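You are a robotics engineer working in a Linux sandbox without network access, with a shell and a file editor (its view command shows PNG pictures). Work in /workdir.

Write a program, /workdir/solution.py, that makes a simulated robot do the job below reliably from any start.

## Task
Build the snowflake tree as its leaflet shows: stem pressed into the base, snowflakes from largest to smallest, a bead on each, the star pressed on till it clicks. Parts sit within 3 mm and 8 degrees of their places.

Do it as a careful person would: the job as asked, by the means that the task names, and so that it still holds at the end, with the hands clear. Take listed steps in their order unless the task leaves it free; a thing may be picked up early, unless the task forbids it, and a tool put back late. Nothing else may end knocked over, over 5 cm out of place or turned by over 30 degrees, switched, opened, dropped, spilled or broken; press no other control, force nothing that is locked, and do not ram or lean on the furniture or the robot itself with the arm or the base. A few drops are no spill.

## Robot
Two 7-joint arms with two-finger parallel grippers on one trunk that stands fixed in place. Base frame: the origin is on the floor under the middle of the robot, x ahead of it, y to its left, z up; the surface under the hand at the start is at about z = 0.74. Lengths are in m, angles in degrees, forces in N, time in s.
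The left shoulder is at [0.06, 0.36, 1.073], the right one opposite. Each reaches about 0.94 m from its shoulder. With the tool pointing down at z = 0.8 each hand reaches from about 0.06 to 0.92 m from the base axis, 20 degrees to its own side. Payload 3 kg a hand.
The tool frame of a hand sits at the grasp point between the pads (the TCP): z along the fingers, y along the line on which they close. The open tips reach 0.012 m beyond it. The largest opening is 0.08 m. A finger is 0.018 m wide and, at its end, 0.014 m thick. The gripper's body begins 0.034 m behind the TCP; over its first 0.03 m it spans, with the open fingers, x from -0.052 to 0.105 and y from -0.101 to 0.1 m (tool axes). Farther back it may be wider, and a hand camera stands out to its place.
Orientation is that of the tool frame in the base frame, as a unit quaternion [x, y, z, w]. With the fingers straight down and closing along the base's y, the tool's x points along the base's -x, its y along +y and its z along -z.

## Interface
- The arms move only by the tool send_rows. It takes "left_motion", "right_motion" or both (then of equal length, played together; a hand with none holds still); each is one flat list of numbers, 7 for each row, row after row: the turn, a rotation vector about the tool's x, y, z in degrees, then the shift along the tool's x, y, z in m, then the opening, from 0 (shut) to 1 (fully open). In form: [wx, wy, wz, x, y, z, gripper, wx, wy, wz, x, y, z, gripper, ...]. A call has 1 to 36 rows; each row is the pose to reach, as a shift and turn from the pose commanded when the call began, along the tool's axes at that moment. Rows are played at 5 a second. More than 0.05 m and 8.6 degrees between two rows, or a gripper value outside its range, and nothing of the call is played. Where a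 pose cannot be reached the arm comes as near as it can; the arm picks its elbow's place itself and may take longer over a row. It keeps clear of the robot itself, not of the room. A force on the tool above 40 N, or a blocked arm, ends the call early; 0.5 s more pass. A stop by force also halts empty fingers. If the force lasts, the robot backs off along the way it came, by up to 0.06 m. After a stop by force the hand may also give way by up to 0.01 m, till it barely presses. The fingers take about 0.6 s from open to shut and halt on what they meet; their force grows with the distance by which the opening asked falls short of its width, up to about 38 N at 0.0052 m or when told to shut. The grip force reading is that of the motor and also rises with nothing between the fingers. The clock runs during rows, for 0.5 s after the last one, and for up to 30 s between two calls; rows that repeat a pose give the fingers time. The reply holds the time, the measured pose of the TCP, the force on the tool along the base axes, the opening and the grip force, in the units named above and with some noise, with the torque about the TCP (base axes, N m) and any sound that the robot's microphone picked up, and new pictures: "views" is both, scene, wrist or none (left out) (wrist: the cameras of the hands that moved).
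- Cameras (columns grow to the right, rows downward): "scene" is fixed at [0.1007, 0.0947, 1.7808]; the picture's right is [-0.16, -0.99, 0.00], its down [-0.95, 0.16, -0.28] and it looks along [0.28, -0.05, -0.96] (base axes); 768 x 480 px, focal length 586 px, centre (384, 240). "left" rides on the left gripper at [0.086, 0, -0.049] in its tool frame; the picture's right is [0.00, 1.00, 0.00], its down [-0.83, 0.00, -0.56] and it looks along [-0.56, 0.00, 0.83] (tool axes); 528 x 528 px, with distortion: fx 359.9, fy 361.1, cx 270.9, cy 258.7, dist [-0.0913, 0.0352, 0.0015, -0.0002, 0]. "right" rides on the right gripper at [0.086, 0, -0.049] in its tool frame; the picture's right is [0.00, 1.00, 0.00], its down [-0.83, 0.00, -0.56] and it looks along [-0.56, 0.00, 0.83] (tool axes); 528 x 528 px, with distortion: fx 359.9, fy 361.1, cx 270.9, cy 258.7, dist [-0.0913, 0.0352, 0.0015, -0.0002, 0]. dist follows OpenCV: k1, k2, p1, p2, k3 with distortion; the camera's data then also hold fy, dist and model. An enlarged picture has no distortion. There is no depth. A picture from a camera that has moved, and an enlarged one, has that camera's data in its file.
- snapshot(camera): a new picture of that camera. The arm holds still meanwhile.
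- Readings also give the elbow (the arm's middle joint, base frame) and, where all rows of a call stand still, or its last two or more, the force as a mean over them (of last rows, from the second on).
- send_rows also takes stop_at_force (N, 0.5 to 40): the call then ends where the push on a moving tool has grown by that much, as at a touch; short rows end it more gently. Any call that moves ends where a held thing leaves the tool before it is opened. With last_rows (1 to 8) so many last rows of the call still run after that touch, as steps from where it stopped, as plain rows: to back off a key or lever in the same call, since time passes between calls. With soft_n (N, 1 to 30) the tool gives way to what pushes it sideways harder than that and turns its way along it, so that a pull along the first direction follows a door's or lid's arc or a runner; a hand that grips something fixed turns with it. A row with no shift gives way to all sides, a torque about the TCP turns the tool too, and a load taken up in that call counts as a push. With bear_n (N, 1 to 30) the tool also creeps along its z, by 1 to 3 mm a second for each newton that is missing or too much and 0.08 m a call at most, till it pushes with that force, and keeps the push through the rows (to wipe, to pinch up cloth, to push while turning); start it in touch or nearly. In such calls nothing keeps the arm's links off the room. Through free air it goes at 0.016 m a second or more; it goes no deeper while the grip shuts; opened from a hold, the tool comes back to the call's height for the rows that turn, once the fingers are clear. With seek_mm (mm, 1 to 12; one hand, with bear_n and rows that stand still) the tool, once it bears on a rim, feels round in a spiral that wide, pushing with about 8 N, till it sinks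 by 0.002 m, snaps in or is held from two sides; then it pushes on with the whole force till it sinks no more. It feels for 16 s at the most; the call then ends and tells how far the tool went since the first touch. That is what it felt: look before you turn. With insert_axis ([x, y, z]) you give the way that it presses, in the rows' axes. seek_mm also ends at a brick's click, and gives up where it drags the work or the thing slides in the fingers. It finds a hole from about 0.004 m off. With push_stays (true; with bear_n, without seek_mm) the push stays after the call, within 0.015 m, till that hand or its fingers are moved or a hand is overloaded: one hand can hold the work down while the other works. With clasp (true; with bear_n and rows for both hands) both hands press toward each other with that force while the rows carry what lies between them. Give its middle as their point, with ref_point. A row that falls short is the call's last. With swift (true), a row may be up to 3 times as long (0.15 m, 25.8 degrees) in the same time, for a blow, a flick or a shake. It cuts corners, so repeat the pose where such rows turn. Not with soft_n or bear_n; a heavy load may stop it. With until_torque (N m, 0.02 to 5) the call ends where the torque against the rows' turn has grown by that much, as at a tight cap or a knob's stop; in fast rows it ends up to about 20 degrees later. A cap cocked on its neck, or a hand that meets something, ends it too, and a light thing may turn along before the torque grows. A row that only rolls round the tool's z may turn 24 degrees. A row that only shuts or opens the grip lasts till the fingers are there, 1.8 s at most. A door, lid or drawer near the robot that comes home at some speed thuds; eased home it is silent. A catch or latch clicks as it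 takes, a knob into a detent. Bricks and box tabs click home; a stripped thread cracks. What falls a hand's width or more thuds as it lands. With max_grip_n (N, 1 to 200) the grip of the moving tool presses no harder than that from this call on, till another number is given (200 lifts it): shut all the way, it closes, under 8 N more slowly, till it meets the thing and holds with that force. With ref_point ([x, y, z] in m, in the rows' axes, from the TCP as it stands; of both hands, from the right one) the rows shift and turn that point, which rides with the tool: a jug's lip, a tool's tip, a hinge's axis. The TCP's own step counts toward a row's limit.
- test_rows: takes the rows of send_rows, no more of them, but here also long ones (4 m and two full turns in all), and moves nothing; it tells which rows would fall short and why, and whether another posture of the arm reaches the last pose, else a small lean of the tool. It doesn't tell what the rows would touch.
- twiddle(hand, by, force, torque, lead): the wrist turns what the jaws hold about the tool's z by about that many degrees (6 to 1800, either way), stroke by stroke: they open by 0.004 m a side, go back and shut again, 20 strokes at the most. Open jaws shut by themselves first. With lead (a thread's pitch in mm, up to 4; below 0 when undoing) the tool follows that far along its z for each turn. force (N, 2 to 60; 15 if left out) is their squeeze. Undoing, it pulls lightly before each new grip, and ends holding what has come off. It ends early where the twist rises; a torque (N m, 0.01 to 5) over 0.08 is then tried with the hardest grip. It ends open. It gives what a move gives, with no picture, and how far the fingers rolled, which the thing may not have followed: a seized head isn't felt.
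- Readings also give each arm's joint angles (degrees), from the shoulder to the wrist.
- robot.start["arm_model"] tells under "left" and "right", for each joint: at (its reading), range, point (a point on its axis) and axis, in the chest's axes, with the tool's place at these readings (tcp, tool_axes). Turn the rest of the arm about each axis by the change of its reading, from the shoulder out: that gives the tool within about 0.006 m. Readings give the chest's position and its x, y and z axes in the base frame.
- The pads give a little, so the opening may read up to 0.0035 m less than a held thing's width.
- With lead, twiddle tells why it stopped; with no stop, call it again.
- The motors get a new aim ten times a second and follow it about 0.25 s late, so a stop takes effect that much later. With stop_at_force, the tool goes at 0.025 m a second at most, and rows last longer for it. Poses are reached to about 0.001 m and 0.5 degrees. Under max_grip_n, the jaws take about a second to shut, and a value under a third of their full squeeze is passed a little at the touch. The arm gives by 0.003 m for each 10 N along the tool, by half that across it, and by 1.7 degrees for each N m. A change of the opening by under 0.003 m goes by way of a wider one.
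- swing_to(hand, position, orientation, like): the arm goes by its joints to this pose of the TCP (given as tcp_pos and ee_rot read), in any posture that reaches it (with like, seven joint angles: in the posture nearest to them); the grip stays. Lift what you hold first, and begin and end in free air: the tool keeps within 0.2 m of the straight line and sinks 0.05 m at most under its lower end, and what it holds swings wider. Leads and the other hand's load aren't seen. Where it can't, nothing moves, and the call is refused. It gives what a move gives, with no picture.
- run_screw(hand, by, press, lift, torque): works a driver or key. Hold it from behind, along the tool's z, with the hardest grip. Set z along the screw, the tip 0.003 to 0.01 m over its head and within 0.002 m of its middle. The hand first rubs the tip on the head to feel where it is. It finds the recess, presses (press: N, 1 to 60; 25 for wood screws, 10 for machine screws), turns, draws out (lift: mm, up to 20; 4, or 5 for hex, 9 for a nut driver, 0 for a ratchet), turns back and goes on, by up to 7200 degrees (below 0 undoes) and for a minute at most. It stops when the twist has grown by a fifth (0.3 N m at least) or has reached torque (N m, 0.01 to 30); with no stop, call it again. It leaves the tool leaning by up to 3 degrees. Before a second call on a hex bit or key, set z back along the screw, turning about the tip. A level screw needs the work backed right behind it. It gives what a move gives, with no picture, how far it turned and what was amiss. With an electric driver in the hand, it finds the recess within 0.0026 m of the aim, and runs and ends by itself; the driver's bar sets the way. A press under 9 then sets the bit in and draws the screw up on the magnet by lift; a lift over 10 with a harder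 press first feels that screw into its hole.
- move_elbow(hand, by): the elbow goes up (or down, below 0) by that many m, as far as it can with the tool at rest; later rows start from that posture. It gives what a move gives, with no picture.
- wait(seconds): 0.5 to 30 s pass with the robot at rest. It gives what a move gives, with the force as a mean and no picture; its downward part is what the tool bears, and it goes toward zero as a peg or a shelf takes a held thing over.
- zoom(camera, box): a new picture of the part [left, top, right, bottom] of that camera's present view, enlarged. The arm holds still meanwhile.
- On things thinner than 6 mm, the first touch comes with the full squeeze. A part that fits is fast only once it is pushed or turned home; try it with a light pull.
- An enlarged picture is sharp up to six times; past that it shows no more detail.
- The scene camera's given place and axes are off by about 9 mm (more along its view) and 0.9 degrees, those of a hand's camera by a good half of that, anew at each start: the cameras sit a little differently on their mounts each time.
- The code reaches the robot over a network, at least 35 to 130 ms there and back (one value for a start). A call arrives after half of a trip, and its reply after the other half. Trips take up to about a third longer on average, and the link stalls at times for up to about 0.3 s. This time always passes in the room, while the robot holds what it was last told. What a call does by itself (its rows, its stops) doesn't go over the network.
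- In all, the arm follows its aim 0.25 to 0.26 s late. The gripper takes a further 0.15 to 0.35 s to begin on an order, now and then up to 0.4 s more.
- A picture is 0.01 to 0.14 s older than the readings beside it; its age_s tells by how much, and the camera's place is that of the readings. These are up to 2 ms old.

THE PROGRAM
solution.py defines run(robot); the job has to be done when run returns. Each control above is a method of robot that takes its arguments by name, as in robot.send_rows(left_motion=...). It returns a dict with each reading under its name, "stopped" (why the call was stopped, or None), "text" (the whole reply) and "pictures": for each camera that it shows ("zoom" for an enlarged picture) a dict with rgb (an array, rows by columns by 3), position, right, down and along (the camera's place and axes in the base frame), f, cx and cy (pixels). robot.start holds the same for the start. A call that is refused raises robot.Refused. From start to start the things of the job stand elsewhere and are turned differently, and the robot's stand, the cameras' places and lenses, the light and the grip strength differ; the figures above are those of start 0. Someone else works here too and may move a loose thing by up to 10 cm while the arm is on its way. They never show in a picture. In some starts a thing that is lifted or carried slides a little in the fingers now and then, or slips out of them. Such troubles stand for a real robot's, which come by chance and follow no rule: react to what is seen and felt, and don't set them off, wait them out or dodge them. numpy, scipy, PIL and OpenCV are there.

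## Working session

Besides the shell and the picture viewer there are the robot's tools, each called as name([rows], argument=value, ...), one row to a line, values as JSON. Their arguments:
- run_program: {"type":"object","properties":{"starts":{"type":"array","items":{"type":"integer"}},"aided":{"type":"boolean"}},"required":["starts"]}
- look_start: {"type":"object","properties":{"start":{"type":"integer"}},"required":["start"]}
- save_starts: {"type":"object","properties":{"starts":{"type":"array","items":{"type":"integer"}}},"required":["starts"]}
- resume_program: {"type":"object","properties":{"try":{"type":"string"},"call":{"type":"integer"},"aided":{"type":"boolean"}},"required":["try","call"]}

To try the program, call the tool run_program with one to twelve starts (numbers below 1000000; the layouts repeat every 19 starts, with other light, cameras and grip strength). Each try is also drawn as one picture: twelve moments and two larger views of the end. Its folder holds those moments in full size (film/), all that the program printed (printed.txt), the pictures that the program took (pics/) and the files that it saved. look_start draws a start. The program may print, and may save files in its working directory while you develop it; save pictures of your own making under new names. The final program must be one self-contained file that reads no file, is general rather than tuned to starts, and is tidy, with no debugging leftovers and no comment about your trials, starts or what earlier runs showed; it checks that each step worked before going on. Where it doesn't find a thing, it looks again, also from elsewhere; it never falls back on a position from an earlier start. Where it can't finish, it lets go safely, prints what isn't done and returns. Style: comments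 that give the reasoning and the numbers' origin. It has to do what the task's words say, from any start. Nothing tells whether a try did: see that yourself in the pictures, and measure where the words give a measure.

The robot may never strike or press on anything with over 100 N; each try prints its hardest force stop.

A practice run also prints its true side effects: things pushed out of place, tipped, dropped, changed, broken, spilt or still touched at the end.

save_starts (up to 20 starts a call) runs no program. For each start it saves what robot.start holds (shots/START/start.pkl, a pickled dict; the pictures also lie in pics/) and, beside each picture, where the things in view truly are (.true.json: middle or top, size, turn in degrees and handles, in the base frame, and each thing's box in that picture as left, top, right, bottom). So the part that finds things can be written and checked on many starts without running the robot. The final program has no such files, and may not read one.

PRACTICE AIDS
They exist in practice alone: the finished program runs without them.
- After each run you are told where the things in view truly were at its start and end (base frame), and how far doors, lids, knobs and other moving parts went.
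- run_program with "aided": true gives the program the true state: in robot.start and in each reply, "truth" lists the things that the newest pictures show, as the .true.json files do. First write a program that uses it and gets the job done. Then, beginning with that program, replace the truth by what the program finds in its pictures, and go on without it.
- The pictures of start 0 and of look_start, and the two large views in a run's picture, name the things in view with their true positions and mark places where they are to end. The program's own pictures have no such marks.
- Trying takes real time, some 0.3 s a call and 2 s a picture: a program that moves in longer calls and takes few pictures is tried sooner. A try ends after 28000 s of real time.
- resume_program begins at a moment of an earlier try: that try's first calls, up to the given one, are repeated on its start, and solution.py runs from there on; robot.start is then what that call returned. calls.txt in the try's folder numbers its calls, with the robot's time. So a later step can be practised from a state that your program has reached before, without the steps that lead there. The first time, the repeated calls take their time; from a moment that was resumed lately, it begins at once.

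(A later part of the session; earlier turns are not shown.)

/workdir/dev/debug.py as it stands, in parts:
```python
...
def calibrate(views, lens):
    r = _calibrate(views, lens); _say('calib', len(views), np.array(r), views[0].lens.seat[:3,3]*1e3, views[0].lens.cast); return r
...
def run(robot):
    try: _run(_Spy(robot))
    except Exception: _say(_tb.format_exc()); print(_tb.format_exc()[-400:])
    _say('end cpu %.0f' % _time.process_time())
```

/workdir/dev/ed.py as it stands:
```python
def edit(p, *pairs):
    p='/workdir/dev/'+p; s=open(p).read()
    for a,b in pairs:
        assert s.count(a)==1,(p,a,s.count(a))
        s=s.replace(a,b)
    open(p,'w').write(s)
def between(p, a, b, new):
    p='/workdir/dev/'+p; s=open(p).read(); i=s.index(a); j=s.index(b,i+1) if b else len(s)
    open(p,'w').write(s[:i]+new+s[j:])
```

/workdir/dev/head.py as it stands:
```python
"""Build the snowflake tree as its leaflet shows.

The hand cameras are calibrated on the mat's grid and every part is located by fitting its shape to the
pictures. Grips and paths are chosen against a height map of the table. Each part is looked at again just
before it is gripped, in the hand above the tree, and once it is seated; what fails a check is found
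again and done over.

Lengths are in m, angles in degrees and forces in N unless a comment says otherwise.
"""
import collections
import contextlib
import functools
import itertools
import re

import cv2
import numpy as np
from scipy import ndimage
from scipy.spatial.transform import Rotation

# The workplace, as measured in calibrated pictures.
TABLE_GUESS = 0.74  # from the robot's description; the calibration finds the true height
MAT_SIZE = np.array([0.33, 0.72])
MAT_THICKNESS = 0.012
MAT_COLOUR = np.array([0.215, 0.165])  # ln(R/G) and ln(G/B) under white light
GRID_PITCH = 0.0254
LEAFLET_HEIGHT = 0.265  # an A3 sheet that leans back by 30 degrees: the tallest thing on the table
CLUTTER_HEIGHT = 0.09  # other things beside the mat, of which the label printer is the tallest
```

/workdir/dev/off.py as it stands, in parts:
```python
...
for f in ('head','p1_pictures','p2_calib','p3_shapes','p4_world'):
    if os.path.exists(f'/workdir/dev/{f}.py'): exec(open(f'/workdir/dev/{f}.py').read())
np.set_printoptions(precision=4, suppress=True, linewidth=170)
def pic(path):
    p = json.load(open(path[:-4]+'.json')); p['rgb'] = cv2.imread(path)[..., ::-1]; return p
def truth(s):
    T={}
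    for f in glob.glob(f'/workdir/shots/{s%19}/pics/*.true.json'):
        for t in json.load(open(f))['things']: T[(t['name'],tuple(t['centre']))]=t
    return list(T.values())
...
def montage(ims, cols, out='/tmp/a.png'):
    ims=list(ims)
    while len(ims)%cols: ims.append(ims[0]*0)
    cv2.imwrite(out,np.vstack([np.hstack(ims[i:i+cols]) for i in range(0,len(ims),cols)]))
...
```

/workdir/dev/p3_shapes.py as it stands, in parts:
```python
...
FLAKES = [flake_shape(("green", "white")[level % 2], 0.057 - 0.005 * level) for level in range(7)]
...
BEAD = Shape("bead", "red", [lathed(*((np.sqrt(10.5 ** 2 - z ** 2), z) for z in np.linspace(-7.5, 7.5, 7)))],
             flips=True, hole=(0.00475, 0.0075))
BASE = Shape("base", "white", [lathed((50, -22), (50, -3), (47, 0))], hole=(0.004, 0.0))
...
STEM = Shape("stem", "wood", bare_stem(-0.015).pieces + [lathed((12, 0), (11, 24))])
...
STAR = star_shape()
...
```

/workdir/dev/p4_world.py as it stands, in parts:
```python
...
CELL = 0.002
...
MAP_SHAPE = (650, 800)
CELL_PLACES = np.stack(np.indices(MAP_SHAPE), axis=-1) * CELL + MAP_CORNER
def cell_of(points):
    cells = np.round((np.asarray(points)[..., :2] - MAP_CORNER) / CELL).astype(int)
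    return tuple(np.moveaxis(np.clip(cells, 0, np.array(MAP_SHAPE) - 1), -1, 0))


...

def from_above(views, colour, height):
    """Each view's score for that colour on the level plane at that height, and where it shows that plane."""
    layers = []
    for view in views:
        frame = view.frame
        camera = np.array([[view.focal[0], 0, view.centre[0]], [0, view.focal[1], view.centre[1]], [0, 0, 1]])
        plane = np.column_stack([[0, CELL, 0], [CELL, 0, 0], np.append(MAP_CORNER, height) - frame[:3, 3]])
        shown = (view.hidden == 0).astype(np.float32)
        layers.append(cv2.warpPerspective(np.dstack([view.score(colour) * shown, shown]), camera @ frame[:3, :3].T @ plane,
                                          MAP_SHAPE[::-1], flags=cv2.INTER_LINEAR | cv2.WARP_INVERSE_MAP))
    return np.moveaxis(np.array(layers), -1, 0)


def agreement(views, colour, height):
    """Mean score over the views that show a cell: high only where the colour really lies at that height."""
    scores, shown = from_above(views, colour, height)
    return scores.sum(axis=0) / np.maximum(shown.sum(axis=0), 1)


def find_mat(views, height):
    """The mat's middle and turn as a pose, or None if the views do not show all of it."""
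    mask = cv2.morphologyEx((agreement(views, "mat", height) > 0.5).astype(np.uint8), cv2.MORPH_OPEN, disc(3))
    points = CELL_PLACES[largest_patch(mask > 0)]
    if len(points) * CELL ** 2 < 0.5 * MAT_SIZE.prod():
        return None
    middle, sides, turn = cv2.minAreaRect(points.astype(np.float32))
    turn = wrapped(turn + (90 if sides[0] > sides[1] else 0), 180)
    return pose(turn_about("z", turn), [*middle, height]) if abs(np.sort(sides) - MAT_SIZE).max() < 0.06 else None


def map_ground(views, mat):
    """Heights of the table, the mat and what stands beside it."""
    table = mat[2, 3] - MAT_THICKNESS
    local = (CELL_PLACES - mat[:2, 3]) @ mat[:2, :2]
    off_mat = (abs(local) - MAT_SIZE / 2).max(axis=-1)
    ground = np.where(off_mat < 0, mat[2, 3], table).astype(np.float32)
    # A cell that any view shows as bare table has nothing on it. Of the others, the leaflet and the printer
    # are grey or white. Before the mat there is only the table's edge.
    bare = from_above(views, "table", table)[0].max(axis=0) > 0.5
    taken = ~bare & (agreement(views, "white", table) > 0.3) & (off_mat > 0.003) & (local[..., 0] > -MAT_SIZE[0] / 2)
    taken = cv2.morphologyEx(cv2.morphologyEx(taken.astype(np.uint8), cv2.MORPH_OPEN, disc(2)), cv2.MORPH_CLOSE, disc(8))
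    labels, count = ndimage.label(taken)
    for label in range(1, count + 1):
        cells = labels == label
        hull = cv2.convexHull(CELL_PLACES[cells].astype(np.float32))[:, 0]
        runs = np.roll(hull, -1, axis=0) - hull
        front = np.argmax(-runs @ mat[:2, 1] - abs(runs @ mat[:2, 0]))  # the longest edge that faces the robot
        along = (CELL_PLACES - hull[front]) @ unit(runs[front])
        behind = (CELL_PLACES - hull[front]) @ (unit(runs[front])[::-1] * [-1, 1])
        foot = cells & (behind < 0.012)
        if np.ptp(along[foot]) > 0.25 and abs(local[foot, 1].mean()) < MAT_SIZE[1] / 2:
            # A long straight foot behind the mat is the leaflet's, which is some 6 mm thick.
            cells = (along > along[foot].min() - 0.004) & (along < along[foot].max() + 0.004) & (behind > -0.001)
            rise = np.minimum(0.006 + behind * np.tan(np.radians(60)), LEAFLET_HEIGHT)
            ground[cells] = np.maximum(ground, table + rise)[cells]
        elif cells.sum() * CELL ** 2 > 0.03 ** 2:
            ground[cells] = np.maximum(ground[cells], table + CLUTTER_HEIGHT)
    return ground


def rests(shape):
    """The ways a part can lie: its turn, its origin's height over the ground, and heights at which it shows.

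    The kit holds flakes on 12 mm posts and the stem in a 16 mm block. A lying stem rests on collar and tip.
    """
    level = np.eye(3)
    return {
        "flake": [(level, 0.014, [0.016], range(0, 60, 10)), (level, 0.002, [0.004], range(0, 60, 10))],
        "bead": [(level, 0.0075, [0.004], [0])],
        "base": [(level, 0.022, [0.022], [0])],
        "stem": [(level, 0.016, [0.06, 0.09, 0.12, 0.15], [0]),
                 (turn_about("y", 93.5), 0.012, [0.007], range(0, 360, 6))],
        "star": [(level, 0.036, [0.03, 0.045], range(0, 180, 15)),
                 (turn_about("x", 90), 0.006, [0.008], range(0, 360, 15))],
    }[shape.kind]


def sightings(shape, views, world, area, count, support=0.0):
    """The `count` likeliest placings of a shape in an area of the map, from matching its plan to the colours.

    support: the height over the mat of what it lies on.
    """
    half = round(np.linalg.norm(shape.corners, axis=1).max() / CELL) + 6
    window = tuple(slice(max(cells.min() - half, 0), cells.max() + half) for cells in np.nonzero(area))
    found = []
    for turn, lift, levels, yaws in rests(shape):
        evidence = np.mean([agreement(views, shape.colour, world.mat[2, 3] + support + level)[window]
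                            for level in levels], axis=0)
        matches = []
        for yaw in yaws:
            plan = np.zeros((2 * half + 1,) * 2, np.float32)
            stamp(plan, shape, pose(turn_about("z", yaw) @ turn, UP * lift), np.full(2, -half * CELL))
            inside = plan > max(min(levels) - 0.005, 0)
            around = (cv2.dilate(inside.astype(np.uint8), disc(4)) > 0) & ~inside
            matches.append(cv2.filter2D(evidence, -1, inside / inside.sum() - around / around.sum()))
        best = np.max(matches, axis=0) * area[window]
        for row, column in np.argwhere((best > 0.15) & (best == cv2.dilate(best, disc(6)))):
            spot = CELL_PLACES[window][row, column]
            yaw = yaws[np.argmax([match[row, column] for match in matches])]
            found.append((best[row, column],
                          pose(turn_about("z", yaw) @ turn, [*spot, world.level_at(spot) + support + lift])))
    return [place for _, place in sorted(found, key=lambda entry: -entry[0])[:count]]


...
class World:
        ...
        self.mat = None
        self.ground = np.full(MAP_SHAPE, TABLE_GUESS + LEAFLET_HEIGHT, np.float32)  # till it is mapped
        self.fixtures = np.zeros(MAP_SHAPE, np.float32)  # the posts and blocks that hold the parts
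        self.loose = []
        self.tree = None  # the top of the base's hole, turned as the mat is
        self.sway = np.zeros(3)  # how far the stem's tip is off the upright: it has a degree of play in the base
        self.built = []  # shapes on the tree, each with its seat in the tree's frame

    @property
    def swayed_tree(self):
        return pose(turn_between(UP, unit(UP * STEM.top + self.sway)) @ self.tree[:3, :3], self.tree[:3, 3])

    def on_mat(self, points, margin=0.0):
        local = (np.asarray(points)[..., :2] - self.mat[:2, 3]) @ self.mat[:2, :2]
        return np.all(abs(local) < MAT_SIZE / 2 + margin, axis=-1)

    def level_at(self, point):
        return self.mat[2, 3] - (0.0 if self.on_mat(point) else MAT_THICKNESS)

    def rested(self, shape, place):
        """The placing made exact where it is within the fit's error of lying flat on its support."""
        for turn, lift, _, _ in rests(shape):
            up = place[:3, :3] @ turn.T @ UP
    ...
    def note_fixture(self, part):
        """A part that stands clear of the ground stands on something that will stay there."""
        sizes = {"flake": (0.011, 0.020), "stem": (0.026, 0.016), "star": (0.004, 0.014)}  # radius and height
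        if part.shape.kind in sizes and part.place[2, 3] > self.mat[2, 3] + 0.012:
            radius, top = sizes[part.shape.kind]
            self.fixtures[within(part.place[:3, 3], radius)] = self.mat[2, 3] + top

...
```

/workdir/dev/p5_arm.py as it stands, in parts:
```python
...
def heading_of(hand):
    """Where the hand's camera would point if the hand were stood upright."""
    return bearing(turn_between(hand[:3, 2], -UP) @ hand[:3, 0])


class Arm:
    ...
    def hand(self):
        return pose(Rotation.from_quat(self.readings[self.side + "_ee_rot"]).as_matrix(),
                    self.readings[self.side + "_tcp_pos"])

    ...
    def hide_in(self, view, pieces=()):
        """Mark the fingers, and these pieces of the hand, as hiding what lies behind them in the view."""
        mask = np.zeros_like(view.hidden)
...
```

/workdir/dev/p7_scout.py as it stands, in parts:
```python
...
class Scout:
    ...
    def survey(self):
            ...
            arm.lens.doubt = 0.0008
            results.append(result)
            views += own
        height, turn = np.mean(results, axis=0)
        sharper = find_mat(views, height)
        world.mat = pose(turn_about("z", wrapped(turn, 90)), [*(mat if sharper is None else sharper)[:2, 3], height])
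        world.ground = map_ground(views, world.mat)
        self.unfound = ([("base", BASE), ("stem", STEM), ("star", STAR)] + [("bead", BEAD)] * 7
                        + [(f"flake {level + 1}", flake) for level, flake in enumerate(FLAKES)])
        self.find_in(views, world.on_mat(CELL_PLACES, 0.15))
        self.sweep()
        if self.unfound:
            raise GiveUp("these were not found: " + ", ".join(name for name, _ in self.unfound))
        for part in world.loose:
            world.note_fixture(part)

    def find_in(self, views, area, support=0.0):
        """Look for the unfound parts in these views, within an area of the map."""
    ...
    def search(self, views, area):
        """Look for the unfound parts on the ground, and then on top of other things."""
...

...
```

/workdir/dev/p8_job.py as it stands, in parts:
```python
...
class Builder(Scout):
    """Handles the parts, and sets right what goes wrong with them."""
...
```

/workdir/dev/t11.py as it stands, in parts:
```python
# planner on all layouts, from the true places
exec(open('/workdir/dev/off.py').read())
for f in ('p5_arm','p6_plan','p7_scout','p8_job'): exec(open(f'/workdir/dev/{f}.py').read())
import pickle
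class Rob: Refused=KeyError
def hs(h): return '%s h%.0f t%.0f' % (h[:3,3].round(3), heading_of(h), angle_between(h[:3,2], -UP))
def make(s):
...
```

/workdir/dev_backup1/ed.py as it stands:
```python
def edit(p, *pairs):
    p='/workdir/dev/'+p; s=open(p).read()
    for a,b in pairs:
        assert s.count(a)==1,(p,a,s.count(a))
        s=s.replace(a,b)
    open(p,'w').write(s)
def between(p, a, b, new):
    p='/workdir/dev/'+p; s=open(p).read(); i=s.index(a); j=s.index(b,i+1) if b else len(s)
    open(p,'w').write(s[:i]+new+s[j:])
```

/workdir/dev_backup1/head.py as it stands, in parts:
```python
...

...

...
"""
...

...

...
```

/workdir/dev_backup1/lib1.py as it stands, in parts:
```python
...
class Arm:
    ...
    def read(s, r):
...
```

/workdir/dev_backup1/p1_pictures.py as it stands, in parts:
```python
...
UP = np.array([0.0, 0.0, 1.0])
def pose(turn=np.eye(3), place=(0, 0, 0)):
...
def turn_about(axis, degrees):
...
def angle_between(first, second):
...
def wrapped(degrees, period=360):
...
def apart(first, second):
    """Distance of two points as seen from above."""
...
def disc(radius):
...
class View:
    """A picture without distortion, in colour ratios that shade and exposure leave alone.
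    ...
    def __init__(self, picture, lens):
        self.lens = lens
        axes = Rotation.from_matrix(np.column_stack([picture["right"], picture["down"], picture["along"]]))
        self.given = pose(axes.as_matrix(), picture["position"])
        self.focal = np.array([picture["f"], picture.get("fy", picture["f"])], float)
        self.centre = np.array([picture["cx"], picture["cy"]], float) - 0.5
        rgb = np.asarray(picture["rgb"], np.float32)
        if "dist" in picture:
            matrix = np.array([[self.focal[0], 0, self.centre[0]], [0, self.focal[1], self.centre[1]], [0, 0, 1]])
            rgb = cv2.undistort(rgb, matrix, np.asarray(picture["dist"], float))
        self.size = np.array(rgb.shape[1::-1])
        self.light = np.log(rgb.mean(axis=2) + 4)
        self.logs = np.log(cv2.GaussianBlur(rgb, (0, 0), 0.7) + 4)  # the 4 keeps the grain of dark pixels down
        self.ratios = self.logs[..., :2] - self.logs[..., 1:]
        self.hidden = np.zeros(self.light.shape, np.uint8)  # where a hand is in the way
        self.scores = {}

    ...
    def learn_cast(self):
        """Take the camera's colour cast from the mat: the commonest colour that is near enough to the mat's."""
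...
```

View /workdir/runs/017_start12/film.png

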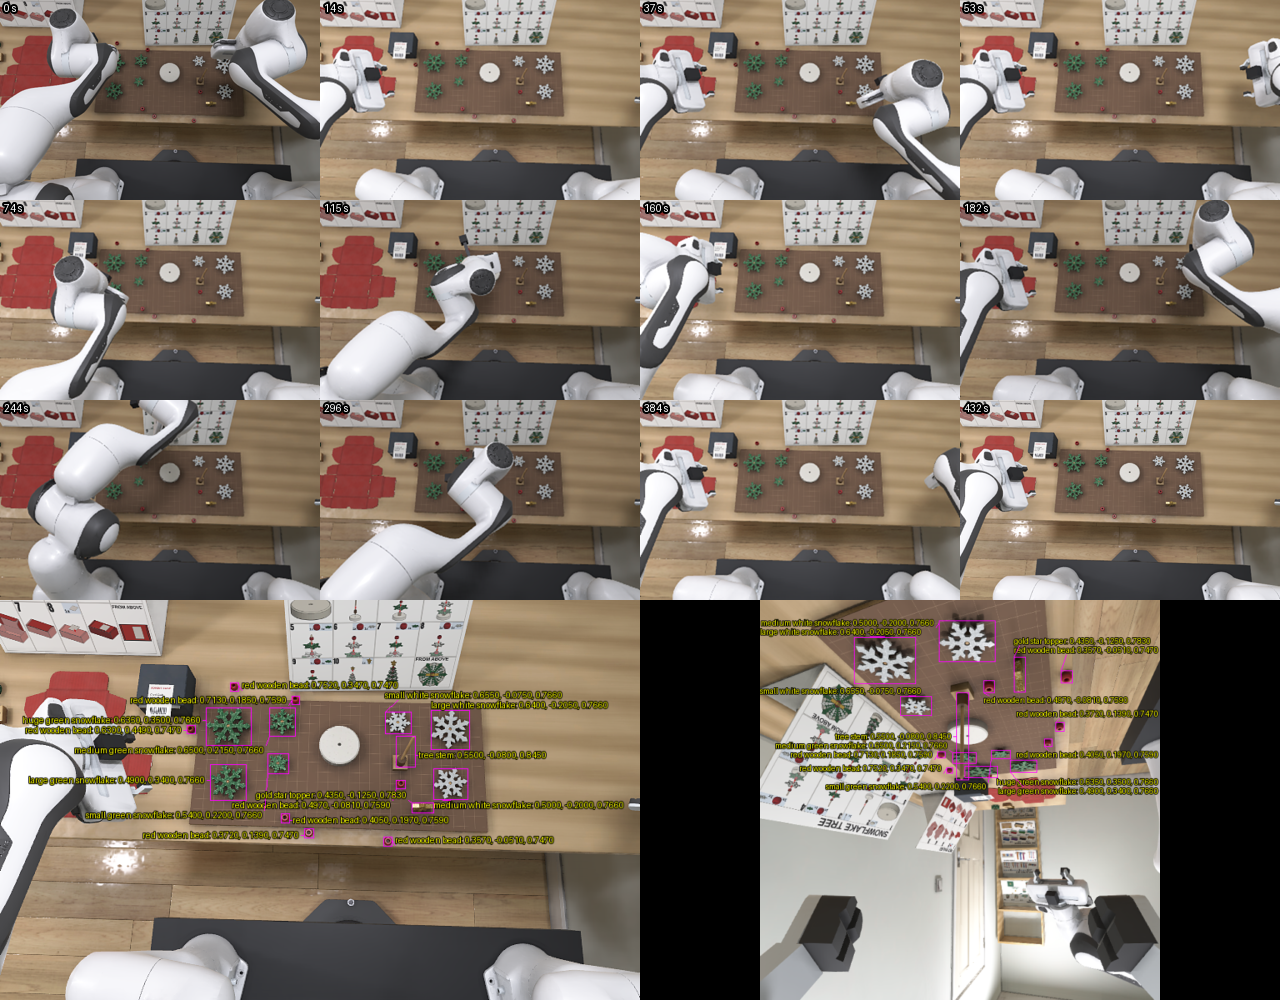

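```bash
cd /workdir; ls runs/017_start12/pics | head -40 | tr '\n' ' '; cat > dev/off2.py <<'EOF'
# replay a run's survey offline
exec(open('/workdir/dev/off.py').read())
for f in ('p5_arm','p6_plan','p7_scout','p8_job'): exec(open(f'/workdir/dev/{f}.py').read())
import pickle, re as _re
class Rob: Refused=KeyError
def hs(h): return '%s h%.0f t%.0f' % (h[:3,3].round(3), heading_of(h), angle_between(h[:3,2], -UP))
def hmap(H): return cv2.applyColorMap((np.sqrt(np.clip((H-.735)/.3,0,1))*255).astype(np.uint8),cv2.COLORMAP_TURBO)[::-1,::-1][:550]
def replay(run, n=14):
    s=int(run.split('start')[1]); rob=Rob(); rob.start=pickle.load(open(f'shots/{s%19}/start.pkl','rb')); B=Builder(rob)
    fs=[f for f in sorted(glob.glob(f'runs/{run}/pics/*.png')) if not _re.search('/000_|scene|zoom',f)][:n]
    views=[]; own={'left':[],'right':[]}
    for f in fs:
        side='left' if 'left' in f else 'right'; arm=B.arms[side=='right']; v=View(pic(f),arm.lens)
        hand=v.given@np.linalg.inv(arm.mount); arm.readings[side+'_tcp_pos']=hand[:3,3]; arm.readings[side+'_ee_rot']=Rotation.from_matrix(hand[:3,:3]).as_quat()
        arm.hide_in(v)
        if not own[side]: v.learn_cast()
        own[side].append(v); views.append(v)
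    res=[calibrate(own[a.side][1:],a.lens) for a in B.arms]
    for a in B.arms: a.lens.doubt=.0008
    h,t,_=np.mean(res,axis=0); m=find_mat(views,h)
    B.world.mat=pose(turn_about('z',wrapped(t,90)),[*m[:2,3],h])
    return B,views,truth(s)
EOF
cat > dev/t16.py <<'EOF'
exec(open('/workdir/dev/off2.py').read())
import resource
ims=[]
for s in sys.argv[1:]:
    B,views,T=replay('017_start'+s); W=B.world; W.ground=map_ground(views,W.mat)
    im=hmap(W.ground).copy()
    for t in T:
        r,c=cell_of(np.array(t['centre'])); cv2.circle(im,(799-int(c),649-int(r)),4,(255,255,255),1)
    cv2.putText(im,s,(5,30),0,1,(255,255,255),2)
    ims.append(im[50:550,50:750]); print(s,W.mat[:3,3],resource.getrusage(0).ru_maxrss/1e3)
montage([cv2.resize(i,None,fx=.6,fy=.6) for i in ims],3)
EOF
python dev/t16.py 12 1 15 2 6 7 9 18 13 3 5 16
```

```text
000_left.json 000_left.png 000_right.json 000_right.png 000_scene.json 000_scene.png 006_left.json 006_left.png 015_right.json 015_right.png 018_right.json 018_right.png 023_right.json 023_right.png 027_right.json 027_right.png 030_right.json 030_right.png 034_right.json 034_right.png 037_right.json 037_right.png 046_left.json 046_left.png 050_left.json 050_left.png 055_left.json 055_left.png 058_left.json 058_left.png 062_left.json 062_left.png 065_left.json 065_left.png 072_left.json 072_left.png 075_left.json 075_left.png 079_left.json 079_left.png 12 [0.55   0.071  0.7511] 414.476
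1 [ 0.649  -0.13    0.7513] 523.52
15 [0.451  0.02   0.7516] 526.236
2 [ 0.599  -0.03    0.7512] 526.316
6 [ 0.649  -0.03    0.7511] 529.196
7 [ 0.648  -0.03    0.7514] 529.196
9 [ 0.651  -0.08    0.7515] 529.196
18 [0.449  0.071  0.7513] 532.232
13 [ 0.549 -0.13   0.751] 532.232
3 [0.698  0.02   0.7513] 535.088
5 [0.498  0.019  0.7511] 536.968
16 [ 0.649  -0.08    0.7515] 536.968
```

View /tmp/a.png

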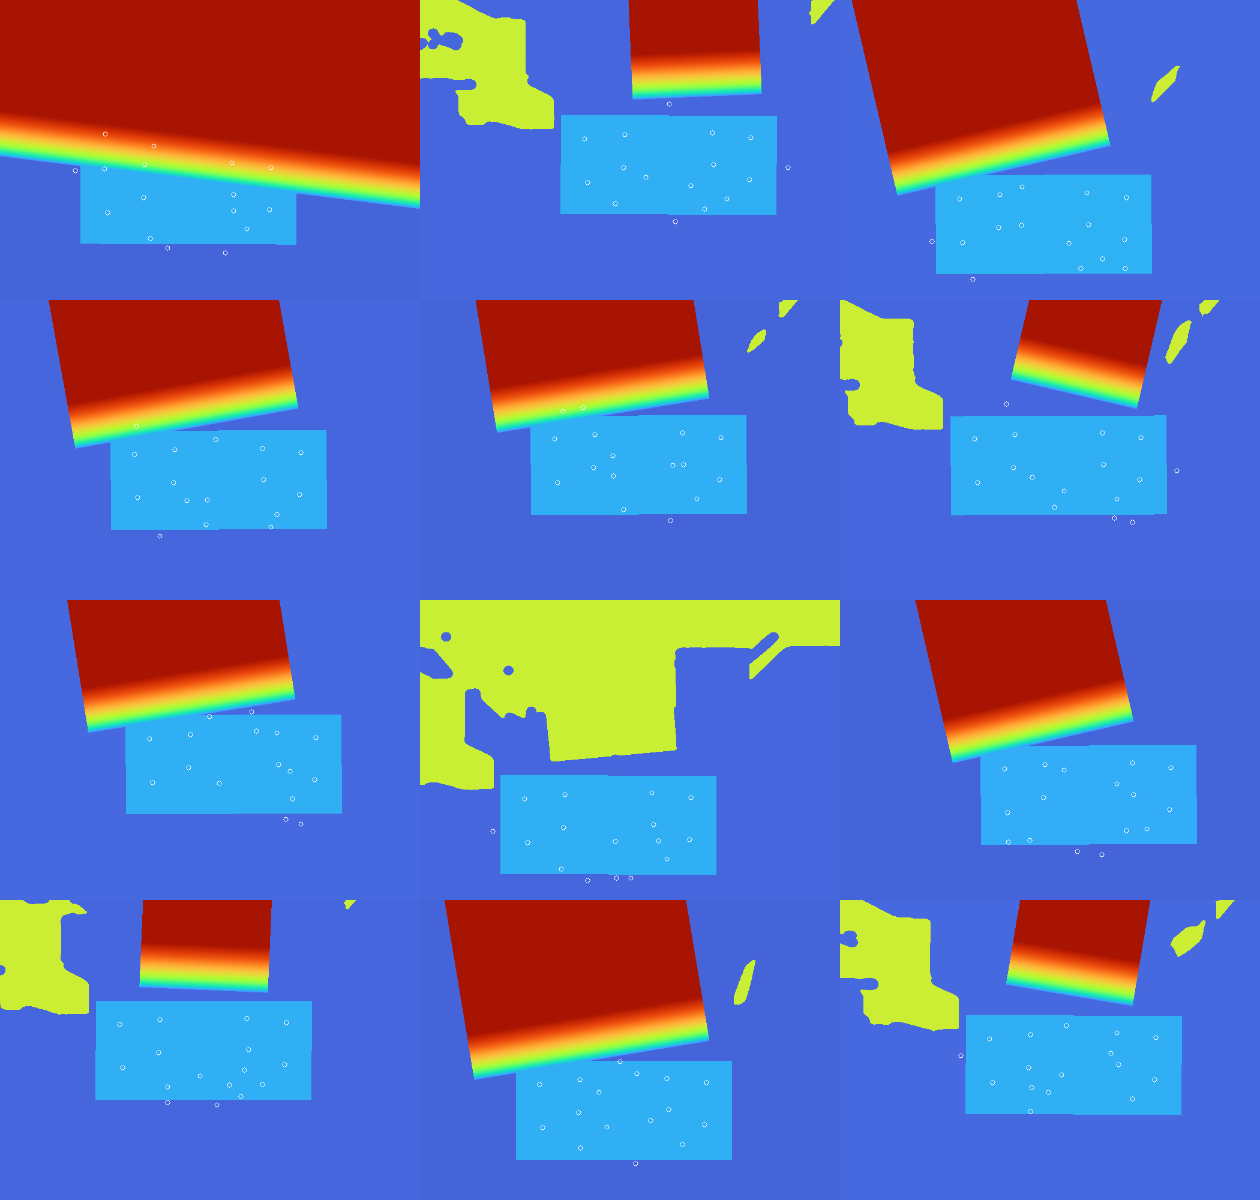

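```bash
cd /workdir; cat > dev/t17.py <<'EOF'
exec(open('/workdir/dev/off2.py').read())
ims=[]; D={}
for s in sys.argv[1:]:
    B,views,T=replay('017_start'+s); W=B.world; mat=W.mat
    table = mat[2, 3] - MAT_THICKNESS
    bare = from_above(views, "table", table)[0].max(axis=0); white=agreement(views, "white", table)
    D[s]=(mat,bare,white)
    im=(np.dstack([white,white*(bare<.5),bare*.6])*255).astype(np.uint8)[::-1,::-1].copy()
    for t in T:
        r,c=cell_of(np.array(t['centre'])); cv2.circle(im,(799-int(c),649-int(r)),4,(0,255,255),1)
    cv2.putText(im,s,(55,80),0,1,(0,255,255),2)
    ims.append(im[50:550,50:750])
montage([cv2.resize(i,None,fx=.7,fy=.7) for i in ims],3); pickle.dump(D,open('/tmp/ev.pkl','wb'))
EOF
python dev/t17.py 12 1 15 2 6 7 9 18 13 3 5 16
```

```text
(no output)
```

View /tmp/a.png

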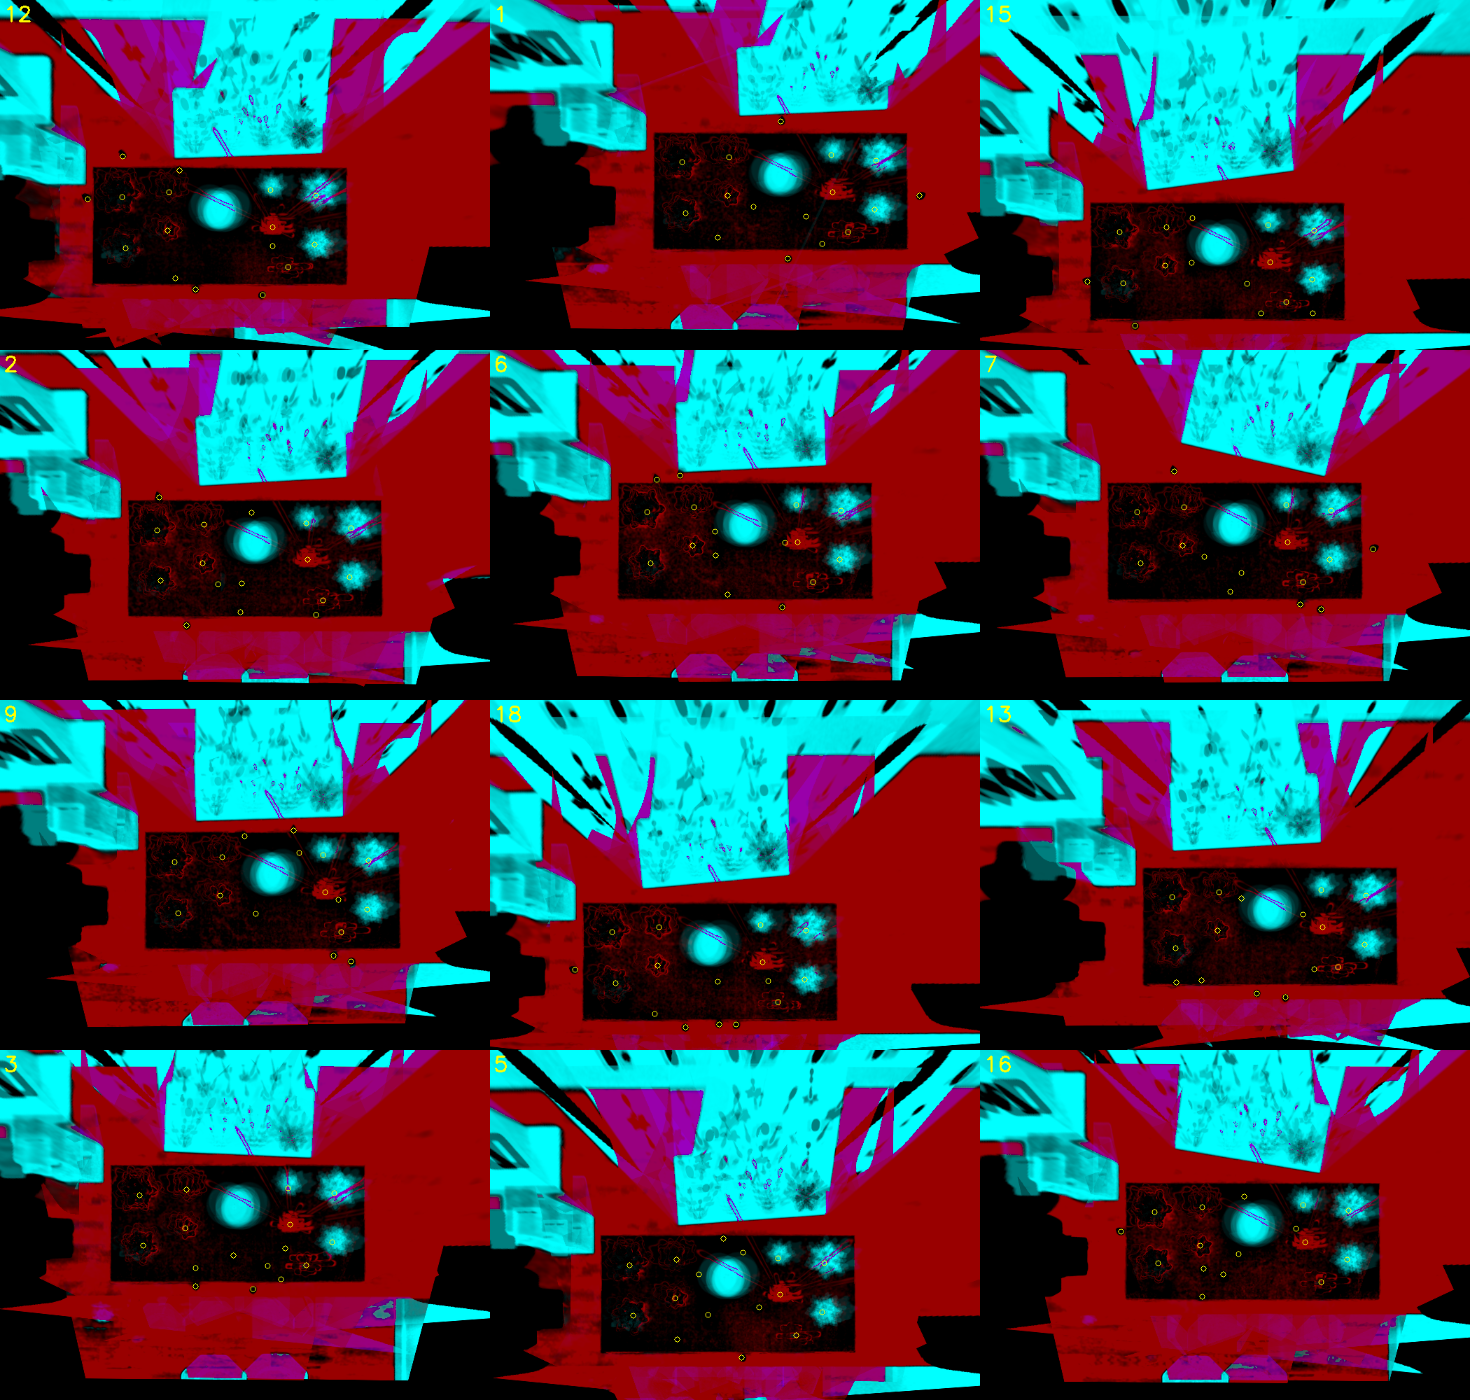

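```bash
cd /workdir; cp -r dev dev_backup2; cat > /tmp/e.py <<'EOF'
exec(open('dev/ed.py').read())
edit('head.py',('LEAFLET_HEIGHT = 0.265  # an A3 sheet that leans back by 30 degrees: the tallest thing on the table\n',
 'LEAFLET_WIDTH, LEAFLET_HEIGHT = 0.42, 0.265  # an A3 sheet that leans back by 30 degrees; nothing here is taller\n'))
between('p4_world.py','def from_above','def find_mat','''WHOLE_MAP = np.s_[0:MAP_SHAPE[0], 0:MAP_SHAPE[1]]


def window_round(area, margin):
    """The part of the map that holds this area and so many cells around it."""
    return tuple(slice(max(cells.min() - margin, 0), cells.max() + margin) for cells in np.nonzero(area))


def from_above(view, colour, height, window=WHOLE_MAP):
    """The view's score for that colour on the level plane at that height, and where it shows that plane."""
    places, frame = CELL_PLACES[window], view.frame
    camera = np.array([[view.focal[0], 0, view.centre[0]], [0, view.focal[1], view.centre[1]], [0, 0, 1]])
    plane = np.column_stack([[0, CELL, 0], [CELL, 0, 0], np.append(places[0, 0], height) - frame[:3, 3]])
    shown = (view.hidden == 0).astype(np.float32)
    layers = cv2.warpPerspective(cv2.merge([view.score(colour) * shown, shown]), camera @ frame[:3, :3].T @ plane,
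                                 places.shape[1::-1], flags=cv2.INTER_LINEAR | cv2.WARP_INVERSE_MAP)
    return np.moveaxis(layers, -1, 0)


def agreement(views, colour, height, window=WHOLE_MAP):
    """Mean score over the views that show a cell: high only where the colour really lies at that height."""
    score, shown = sum(from_above(view, colour, height, window) for view in views)
    return score / np.maximum(shown, 1)


''')
between('p4_world.py','def map_ground','def rests','''def find_leaflet(taken, area):
    """The middle of the leaflet's foot as a pose, x to the rear: the best straight edge of its width. Or None."""
    half = round(LEAFLET_WIDTH / 2 / CELL) + 12
    window = window_round(area, half)
    offsets = (np.stack(np.indices((2 * half + 1,) * 2), axis=-1) - half) * CELL
    best, foot = 0.5, None  # a clean edge gives 1
    for turn in np.arange(-35, 35, 0.5):
        behind, along = np.moveaxis(offsets @ turn_about("z", turn)[:2, :2], -1, 0)
        inside = (abs(behind - 0.01) < 0.01) & (abs(along) < LEAFLET_WIDTH / 2)
        around = (abs(behind) < 0.02) & (abs(along) < LEAFLET_WIDTH / 2 + 0.02) & ~inside
        match = cv2.filter2D(taken[window], cv2.CV_32F, inside / inside.sum() - around / around.sum()) * area[window]
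        if match.max() > best:
            spot = CELL_PLACES[window].reshape(-1, 2)[np.argmax(match)]
            best, foot = match.max(), pose(turn_about("z", turn), [*spot, 0])
    return foot


def map_ground(views, mat):
    """Heights of the table, the mat and what stands beside it."""
    table = mat[2, 3] - MAT_THICKNESS
    ahead, aside = np.moveaxis((CELL_PLACES - mat[:2, 3]) @ mat[:2, :2], -1, 0)
    off_mat = np.maximum(abs(ahead) - MAT_SIZE[0] / 2, abs(aside) - MAT_SIZE[1] / 2)
    # A cell that any view shows as bare table has nothing on it. Of the others, the leaflets and the printer
    # are grey or white. Before the mat there is only the table's edge.
    bare = functools.reduce(np.maximum, (from_above(view, "table", table)[0] for view in views)) > 0.5
    taken = ~bare & (agreement(views, "white", table) > 0.3) & (off_mat > 0.003) & (ahead > -MAT_SIZE[0] / 2)
    taken = cv2.morphologyEx(taken.astype(np.uint8), cv2.MORPH_OPEN, disc(2))
    taken = cv2.morphologyEx(taken, cv2.MORPH_CLOSE, disc(4))
    foot = find_leaflet(taken, (ahead > 0) & (off_mat < 0.2) & (abs(aside) < MAT_SIZE[1] / 2))
    # The other job's leaflet stands farther off than the printer does.
    tall = (off_mat > 0.2) | (abs(aside) < MAT_SIZE[1] / 2)
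    rise = cv2.morphologyEx(taken, cv2.MORPH_OPEN, disc(7)) * np.where(tall, LEAFLET_HEIGHT, CLUTTER_HEIGHT)
    if foot is not None:  # it is some 6 mm thick, and hides the table behind it and a wedge at each side
        behind, along = np.moveaxis((CELL_PLACES - foot[:2, 3]) @ foot[:2, :2], -1, 0)
        beside = abs(along) - LEAFLET_WIDTH / 2
        rise[(behind > -0.02) & (beside < 0.02 + 2 * behind) & (beside < 0.1)] = 0
        sheet = (behind > -0.001) & (beside < 0.003)
        rise[sheet] = np.minimum(0.006 + behind[sheet] * np.tan(np.radians(60)), LEAFLET_HEIGHT)
    return (table + np.maximum(rise, (off_mat < 0) * MAT_THICKNESS)).astype(np.float32)


''')
edit('p4_world.py',('''    window = tuple(slice(max(cells.min() - half, 0), cells.max() + half) for cells in np.nonzero(area))
''','''    window = window_round(area, half)
'''),('''        evidence = np.mean([agreement(views, shape.colour, world.mat[2, 3] + support + level)[window]
                            for level in levels], axis=0)''','''        evidence = np.mean([agreement(views, shape.colour, world.mat[2, 3] + support + level, window)
                            for level in levels], axis=0)'''))
edit('p1_pictures.py',('''        self.ratios = self.logs[..., :2] - self.logs[..., 1:]
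''',''),('''    @property
    def frame(self):
        return self.given''','''    @property
    def ratios(self):
        return self.logs[..., :2] - self.logs[..., 1:]

    @property
    def frame(self):
        return self.given'''))
EOF
python /tmp/e.py; time python dev/t16.py 12 1 15 2 6 7 9 18 13 3 5 16 | tail -2
```

```text
5 [0.498  0.019  0.7511] 374.308
16 [ 0.649  -0.08    0.7515] 374.316
real	2m1.380s
user	2m5.452s
sys	0m2.517s
```

View /tmp/a.png

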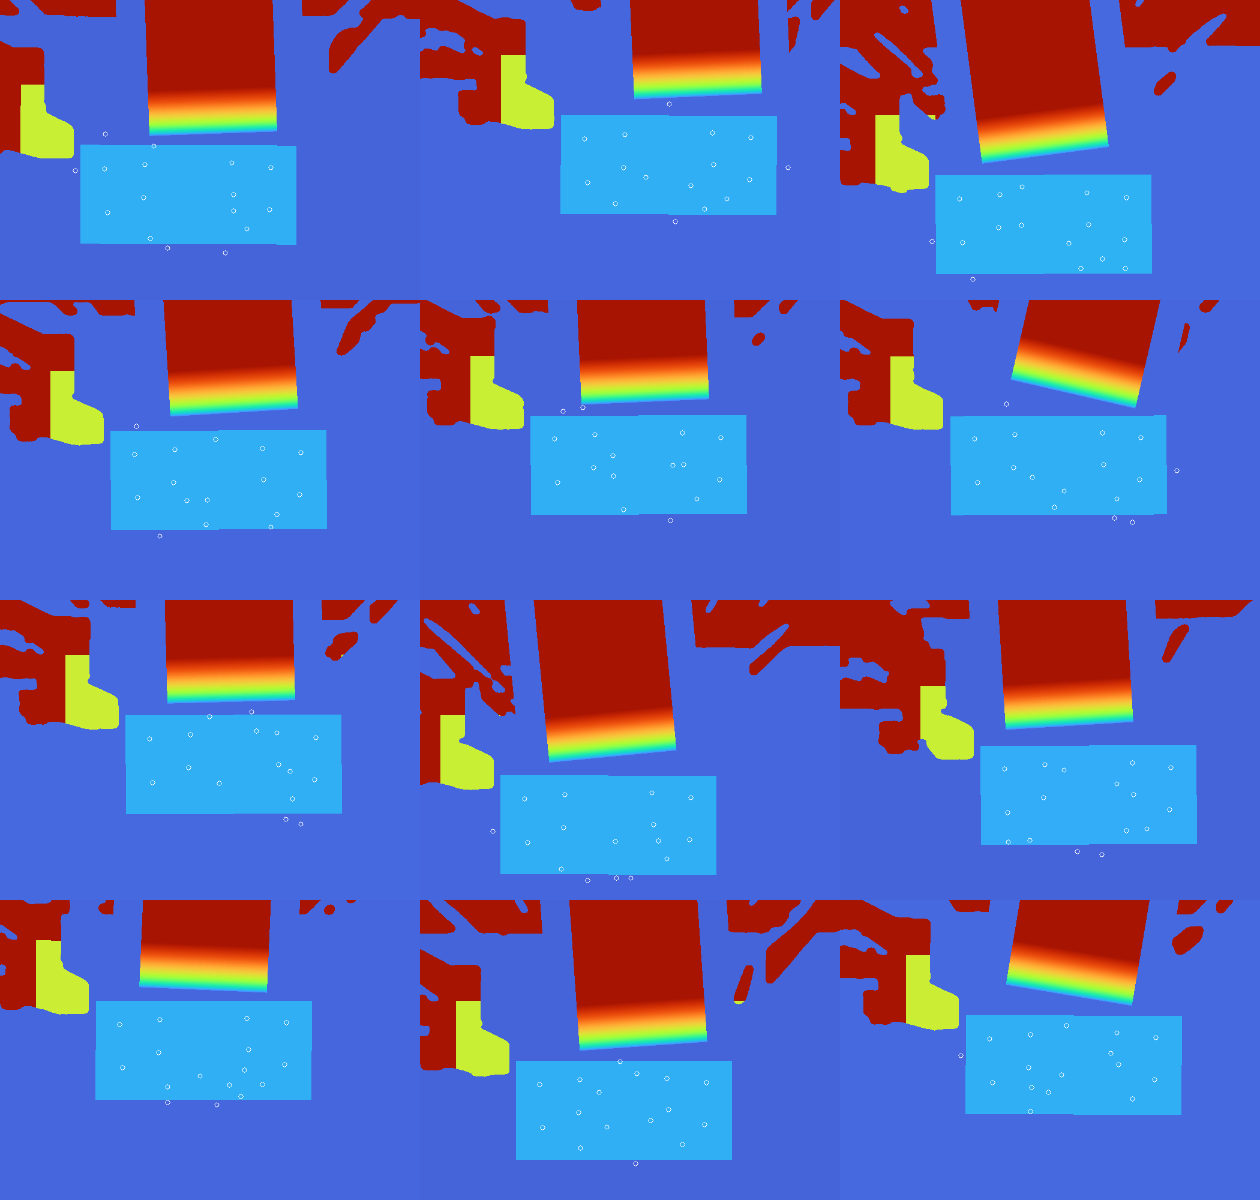

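```bash
cd /workdir; cat > /tmp/e.py <<'EOF'
exec(open('dev/ed.py').read())
edit('p4_world.py',('''    # The other job's leaflet stands farther off than the printer does.
    tall = (off_mat > 0.2) | (abs(aside) < MAT_SIZE[1] / 2)
''','''    # The printer stands beside the mat; what is behind it may be as tall as a leaflet.
    tall = (ahead > MAT_SIZE[0] / 2 + 0.1) | (abs(aside) < MAT_SIZE[1] / 2)
'''))
EOF
python /tmp/e.py; cat > dev/t18.py <<'EOF'
exec(open('/workdir/dev/off2.py').read())
_fit=fit; Q=[]
def fit(group,*a,**k):
    p,q=_fit(group,*a,**k); Q.append((group[0][0],p,q)); return p,q
for run in sys.argv[1:]:
    B,views,T=replay(run); W=B.world; W.ground=map_ground(views,W.mat); Q.clear(); t0=time.process_time()
    B.unfound = ([("base", BASE), ("stem", STEM), ("star", STAR)] + [("bead", BEAD)] * 7 + [(f"flake {level + 1}", flake) for level, flake in enumerate(FLAKES)])
    B.find_in(views, W.on_mat(CELL_PLACES, 0.15))
    for p in W.loose: W.note_fixture(p)
    TB=[t for t in T if 'bead' in t['name']]
    tq=[q for s,p,q in Q if s is BEAD and min(apart(t['centre'],p[:3,3]) for t in TB)<.005]; fq=[q for s,p,q in Q if s is BEAD and min(apart(t['centre'],p[:3,3]) for t in TB)>=.005]
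    print(run,'unfound',[n for n,_ in B.unfound],'true q',np.sort(tq).round(2),'false q',np.round(fq,2),'others min %.2f'%min(max(q for s,p,q in Q if s is sh) for sh in [BASE,STEM,STAR]+FLAKES),'cpu %.0f'%(time.process_time()-t0))
    pickle.dump(dict(mat=W.mat,ground=W.ground,fixtures=W.fixtures,tree=W.tree,loose=[(p.name,p.place) for p in W.loose]),open(f'/tmp/w_{run.split("start")[1]}.pkl','wb'))
EOF
(python dev/t18.py 017_start{12,1,15,2,6,7} 016_start0 > /tmp/o1 2>&1 &  python dev/t18.py 017_start{9,18,13,3,5,16} 016_start8 > /tmp/o2 2>&1; wait); cat /tmp/o1 /tmp/o2
```

```text
017_start12 unfound [] true q [0.82 0.84 0.86 0.88 0.88 0.89 0.94] false q [0.51 0.55 0.34] others min 0.69 cpu 30
017_start1 unfound [] true q [0.78 0.8  0.84 0.84 0.85 0.87 0.92] false q [0.39 0.45 0.25] others min 0.63 cpu 35
017_start15 unfound [] true q [0.82 0.93 0.95 0.96 0.96 0.96 1.  ] false q [0.54 0.55] others min 0.67 cpu 32
017_start2 unfound [] true q [0.91 0.91 0.91 0.92 0.92 0.92 0.94] false q [0.51 0.43 0.22] others min 0.67 cpu 34
017_start6 unfound [] true q [0.79 0.8  0.84 0.84 0.85 0.86 0.93] false q [0.27 0.42 0.23] others min 0.62 cpu 37
017_start7 unfound [] true q [0.82 0.9  0.9  0.92 0.93 0.94 0.97] false q [0.41 0.46] others min 0.70 cpu 34
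016_start0 unfound [] true q [0.94 0.95 0.96 0.97 0.98 0.98 0.99] false q [0.46 0.48 0.22] others min 0.72 cpu 23
017_start9 unfound [] true q [0.69 0.78 0.84 0.85 0.87 0.87 0.93] false q [0.4  0.47 0.26] others min 0.61 cpu 36
017_start18 unfound [] true q [0.84 0.84 0.85 0.86 0.88 0.89 0.9 ] false q [0.35 0.49 0.28] others min 0.62 cpu 29
017_start13 unfound [] true q [0.81 0.85 0.86 0.88 0.89 0.96 0.96] false q [0.37 0.41] others min 0.63 cpu 32
017_start3 unfound [] true q [0.72 0.76 0.76 0.78 0.79 0.81 0.82] false q [0.24 0.41 0.25] others min 0.62 cpu 52
017_start5 unfound [] true q [0.95 0.95 0.97 0.97 0.97 1.   1.  ] false q [0.54 0.53] others min 0.76 cpu 29
017_start16 unfound [] true q [0.81 0.82 0.83 0.85 0.86 0.87 0.91] false q [0.31 0.38 0.23] others min 0.64 cpu 29
016_start8 unfound [] true q [0.89 0.89 0.9  0.91 0.91 0.92 0.98] false q [0.46 0.44 0.24] others min 0.66 cpu 32
```

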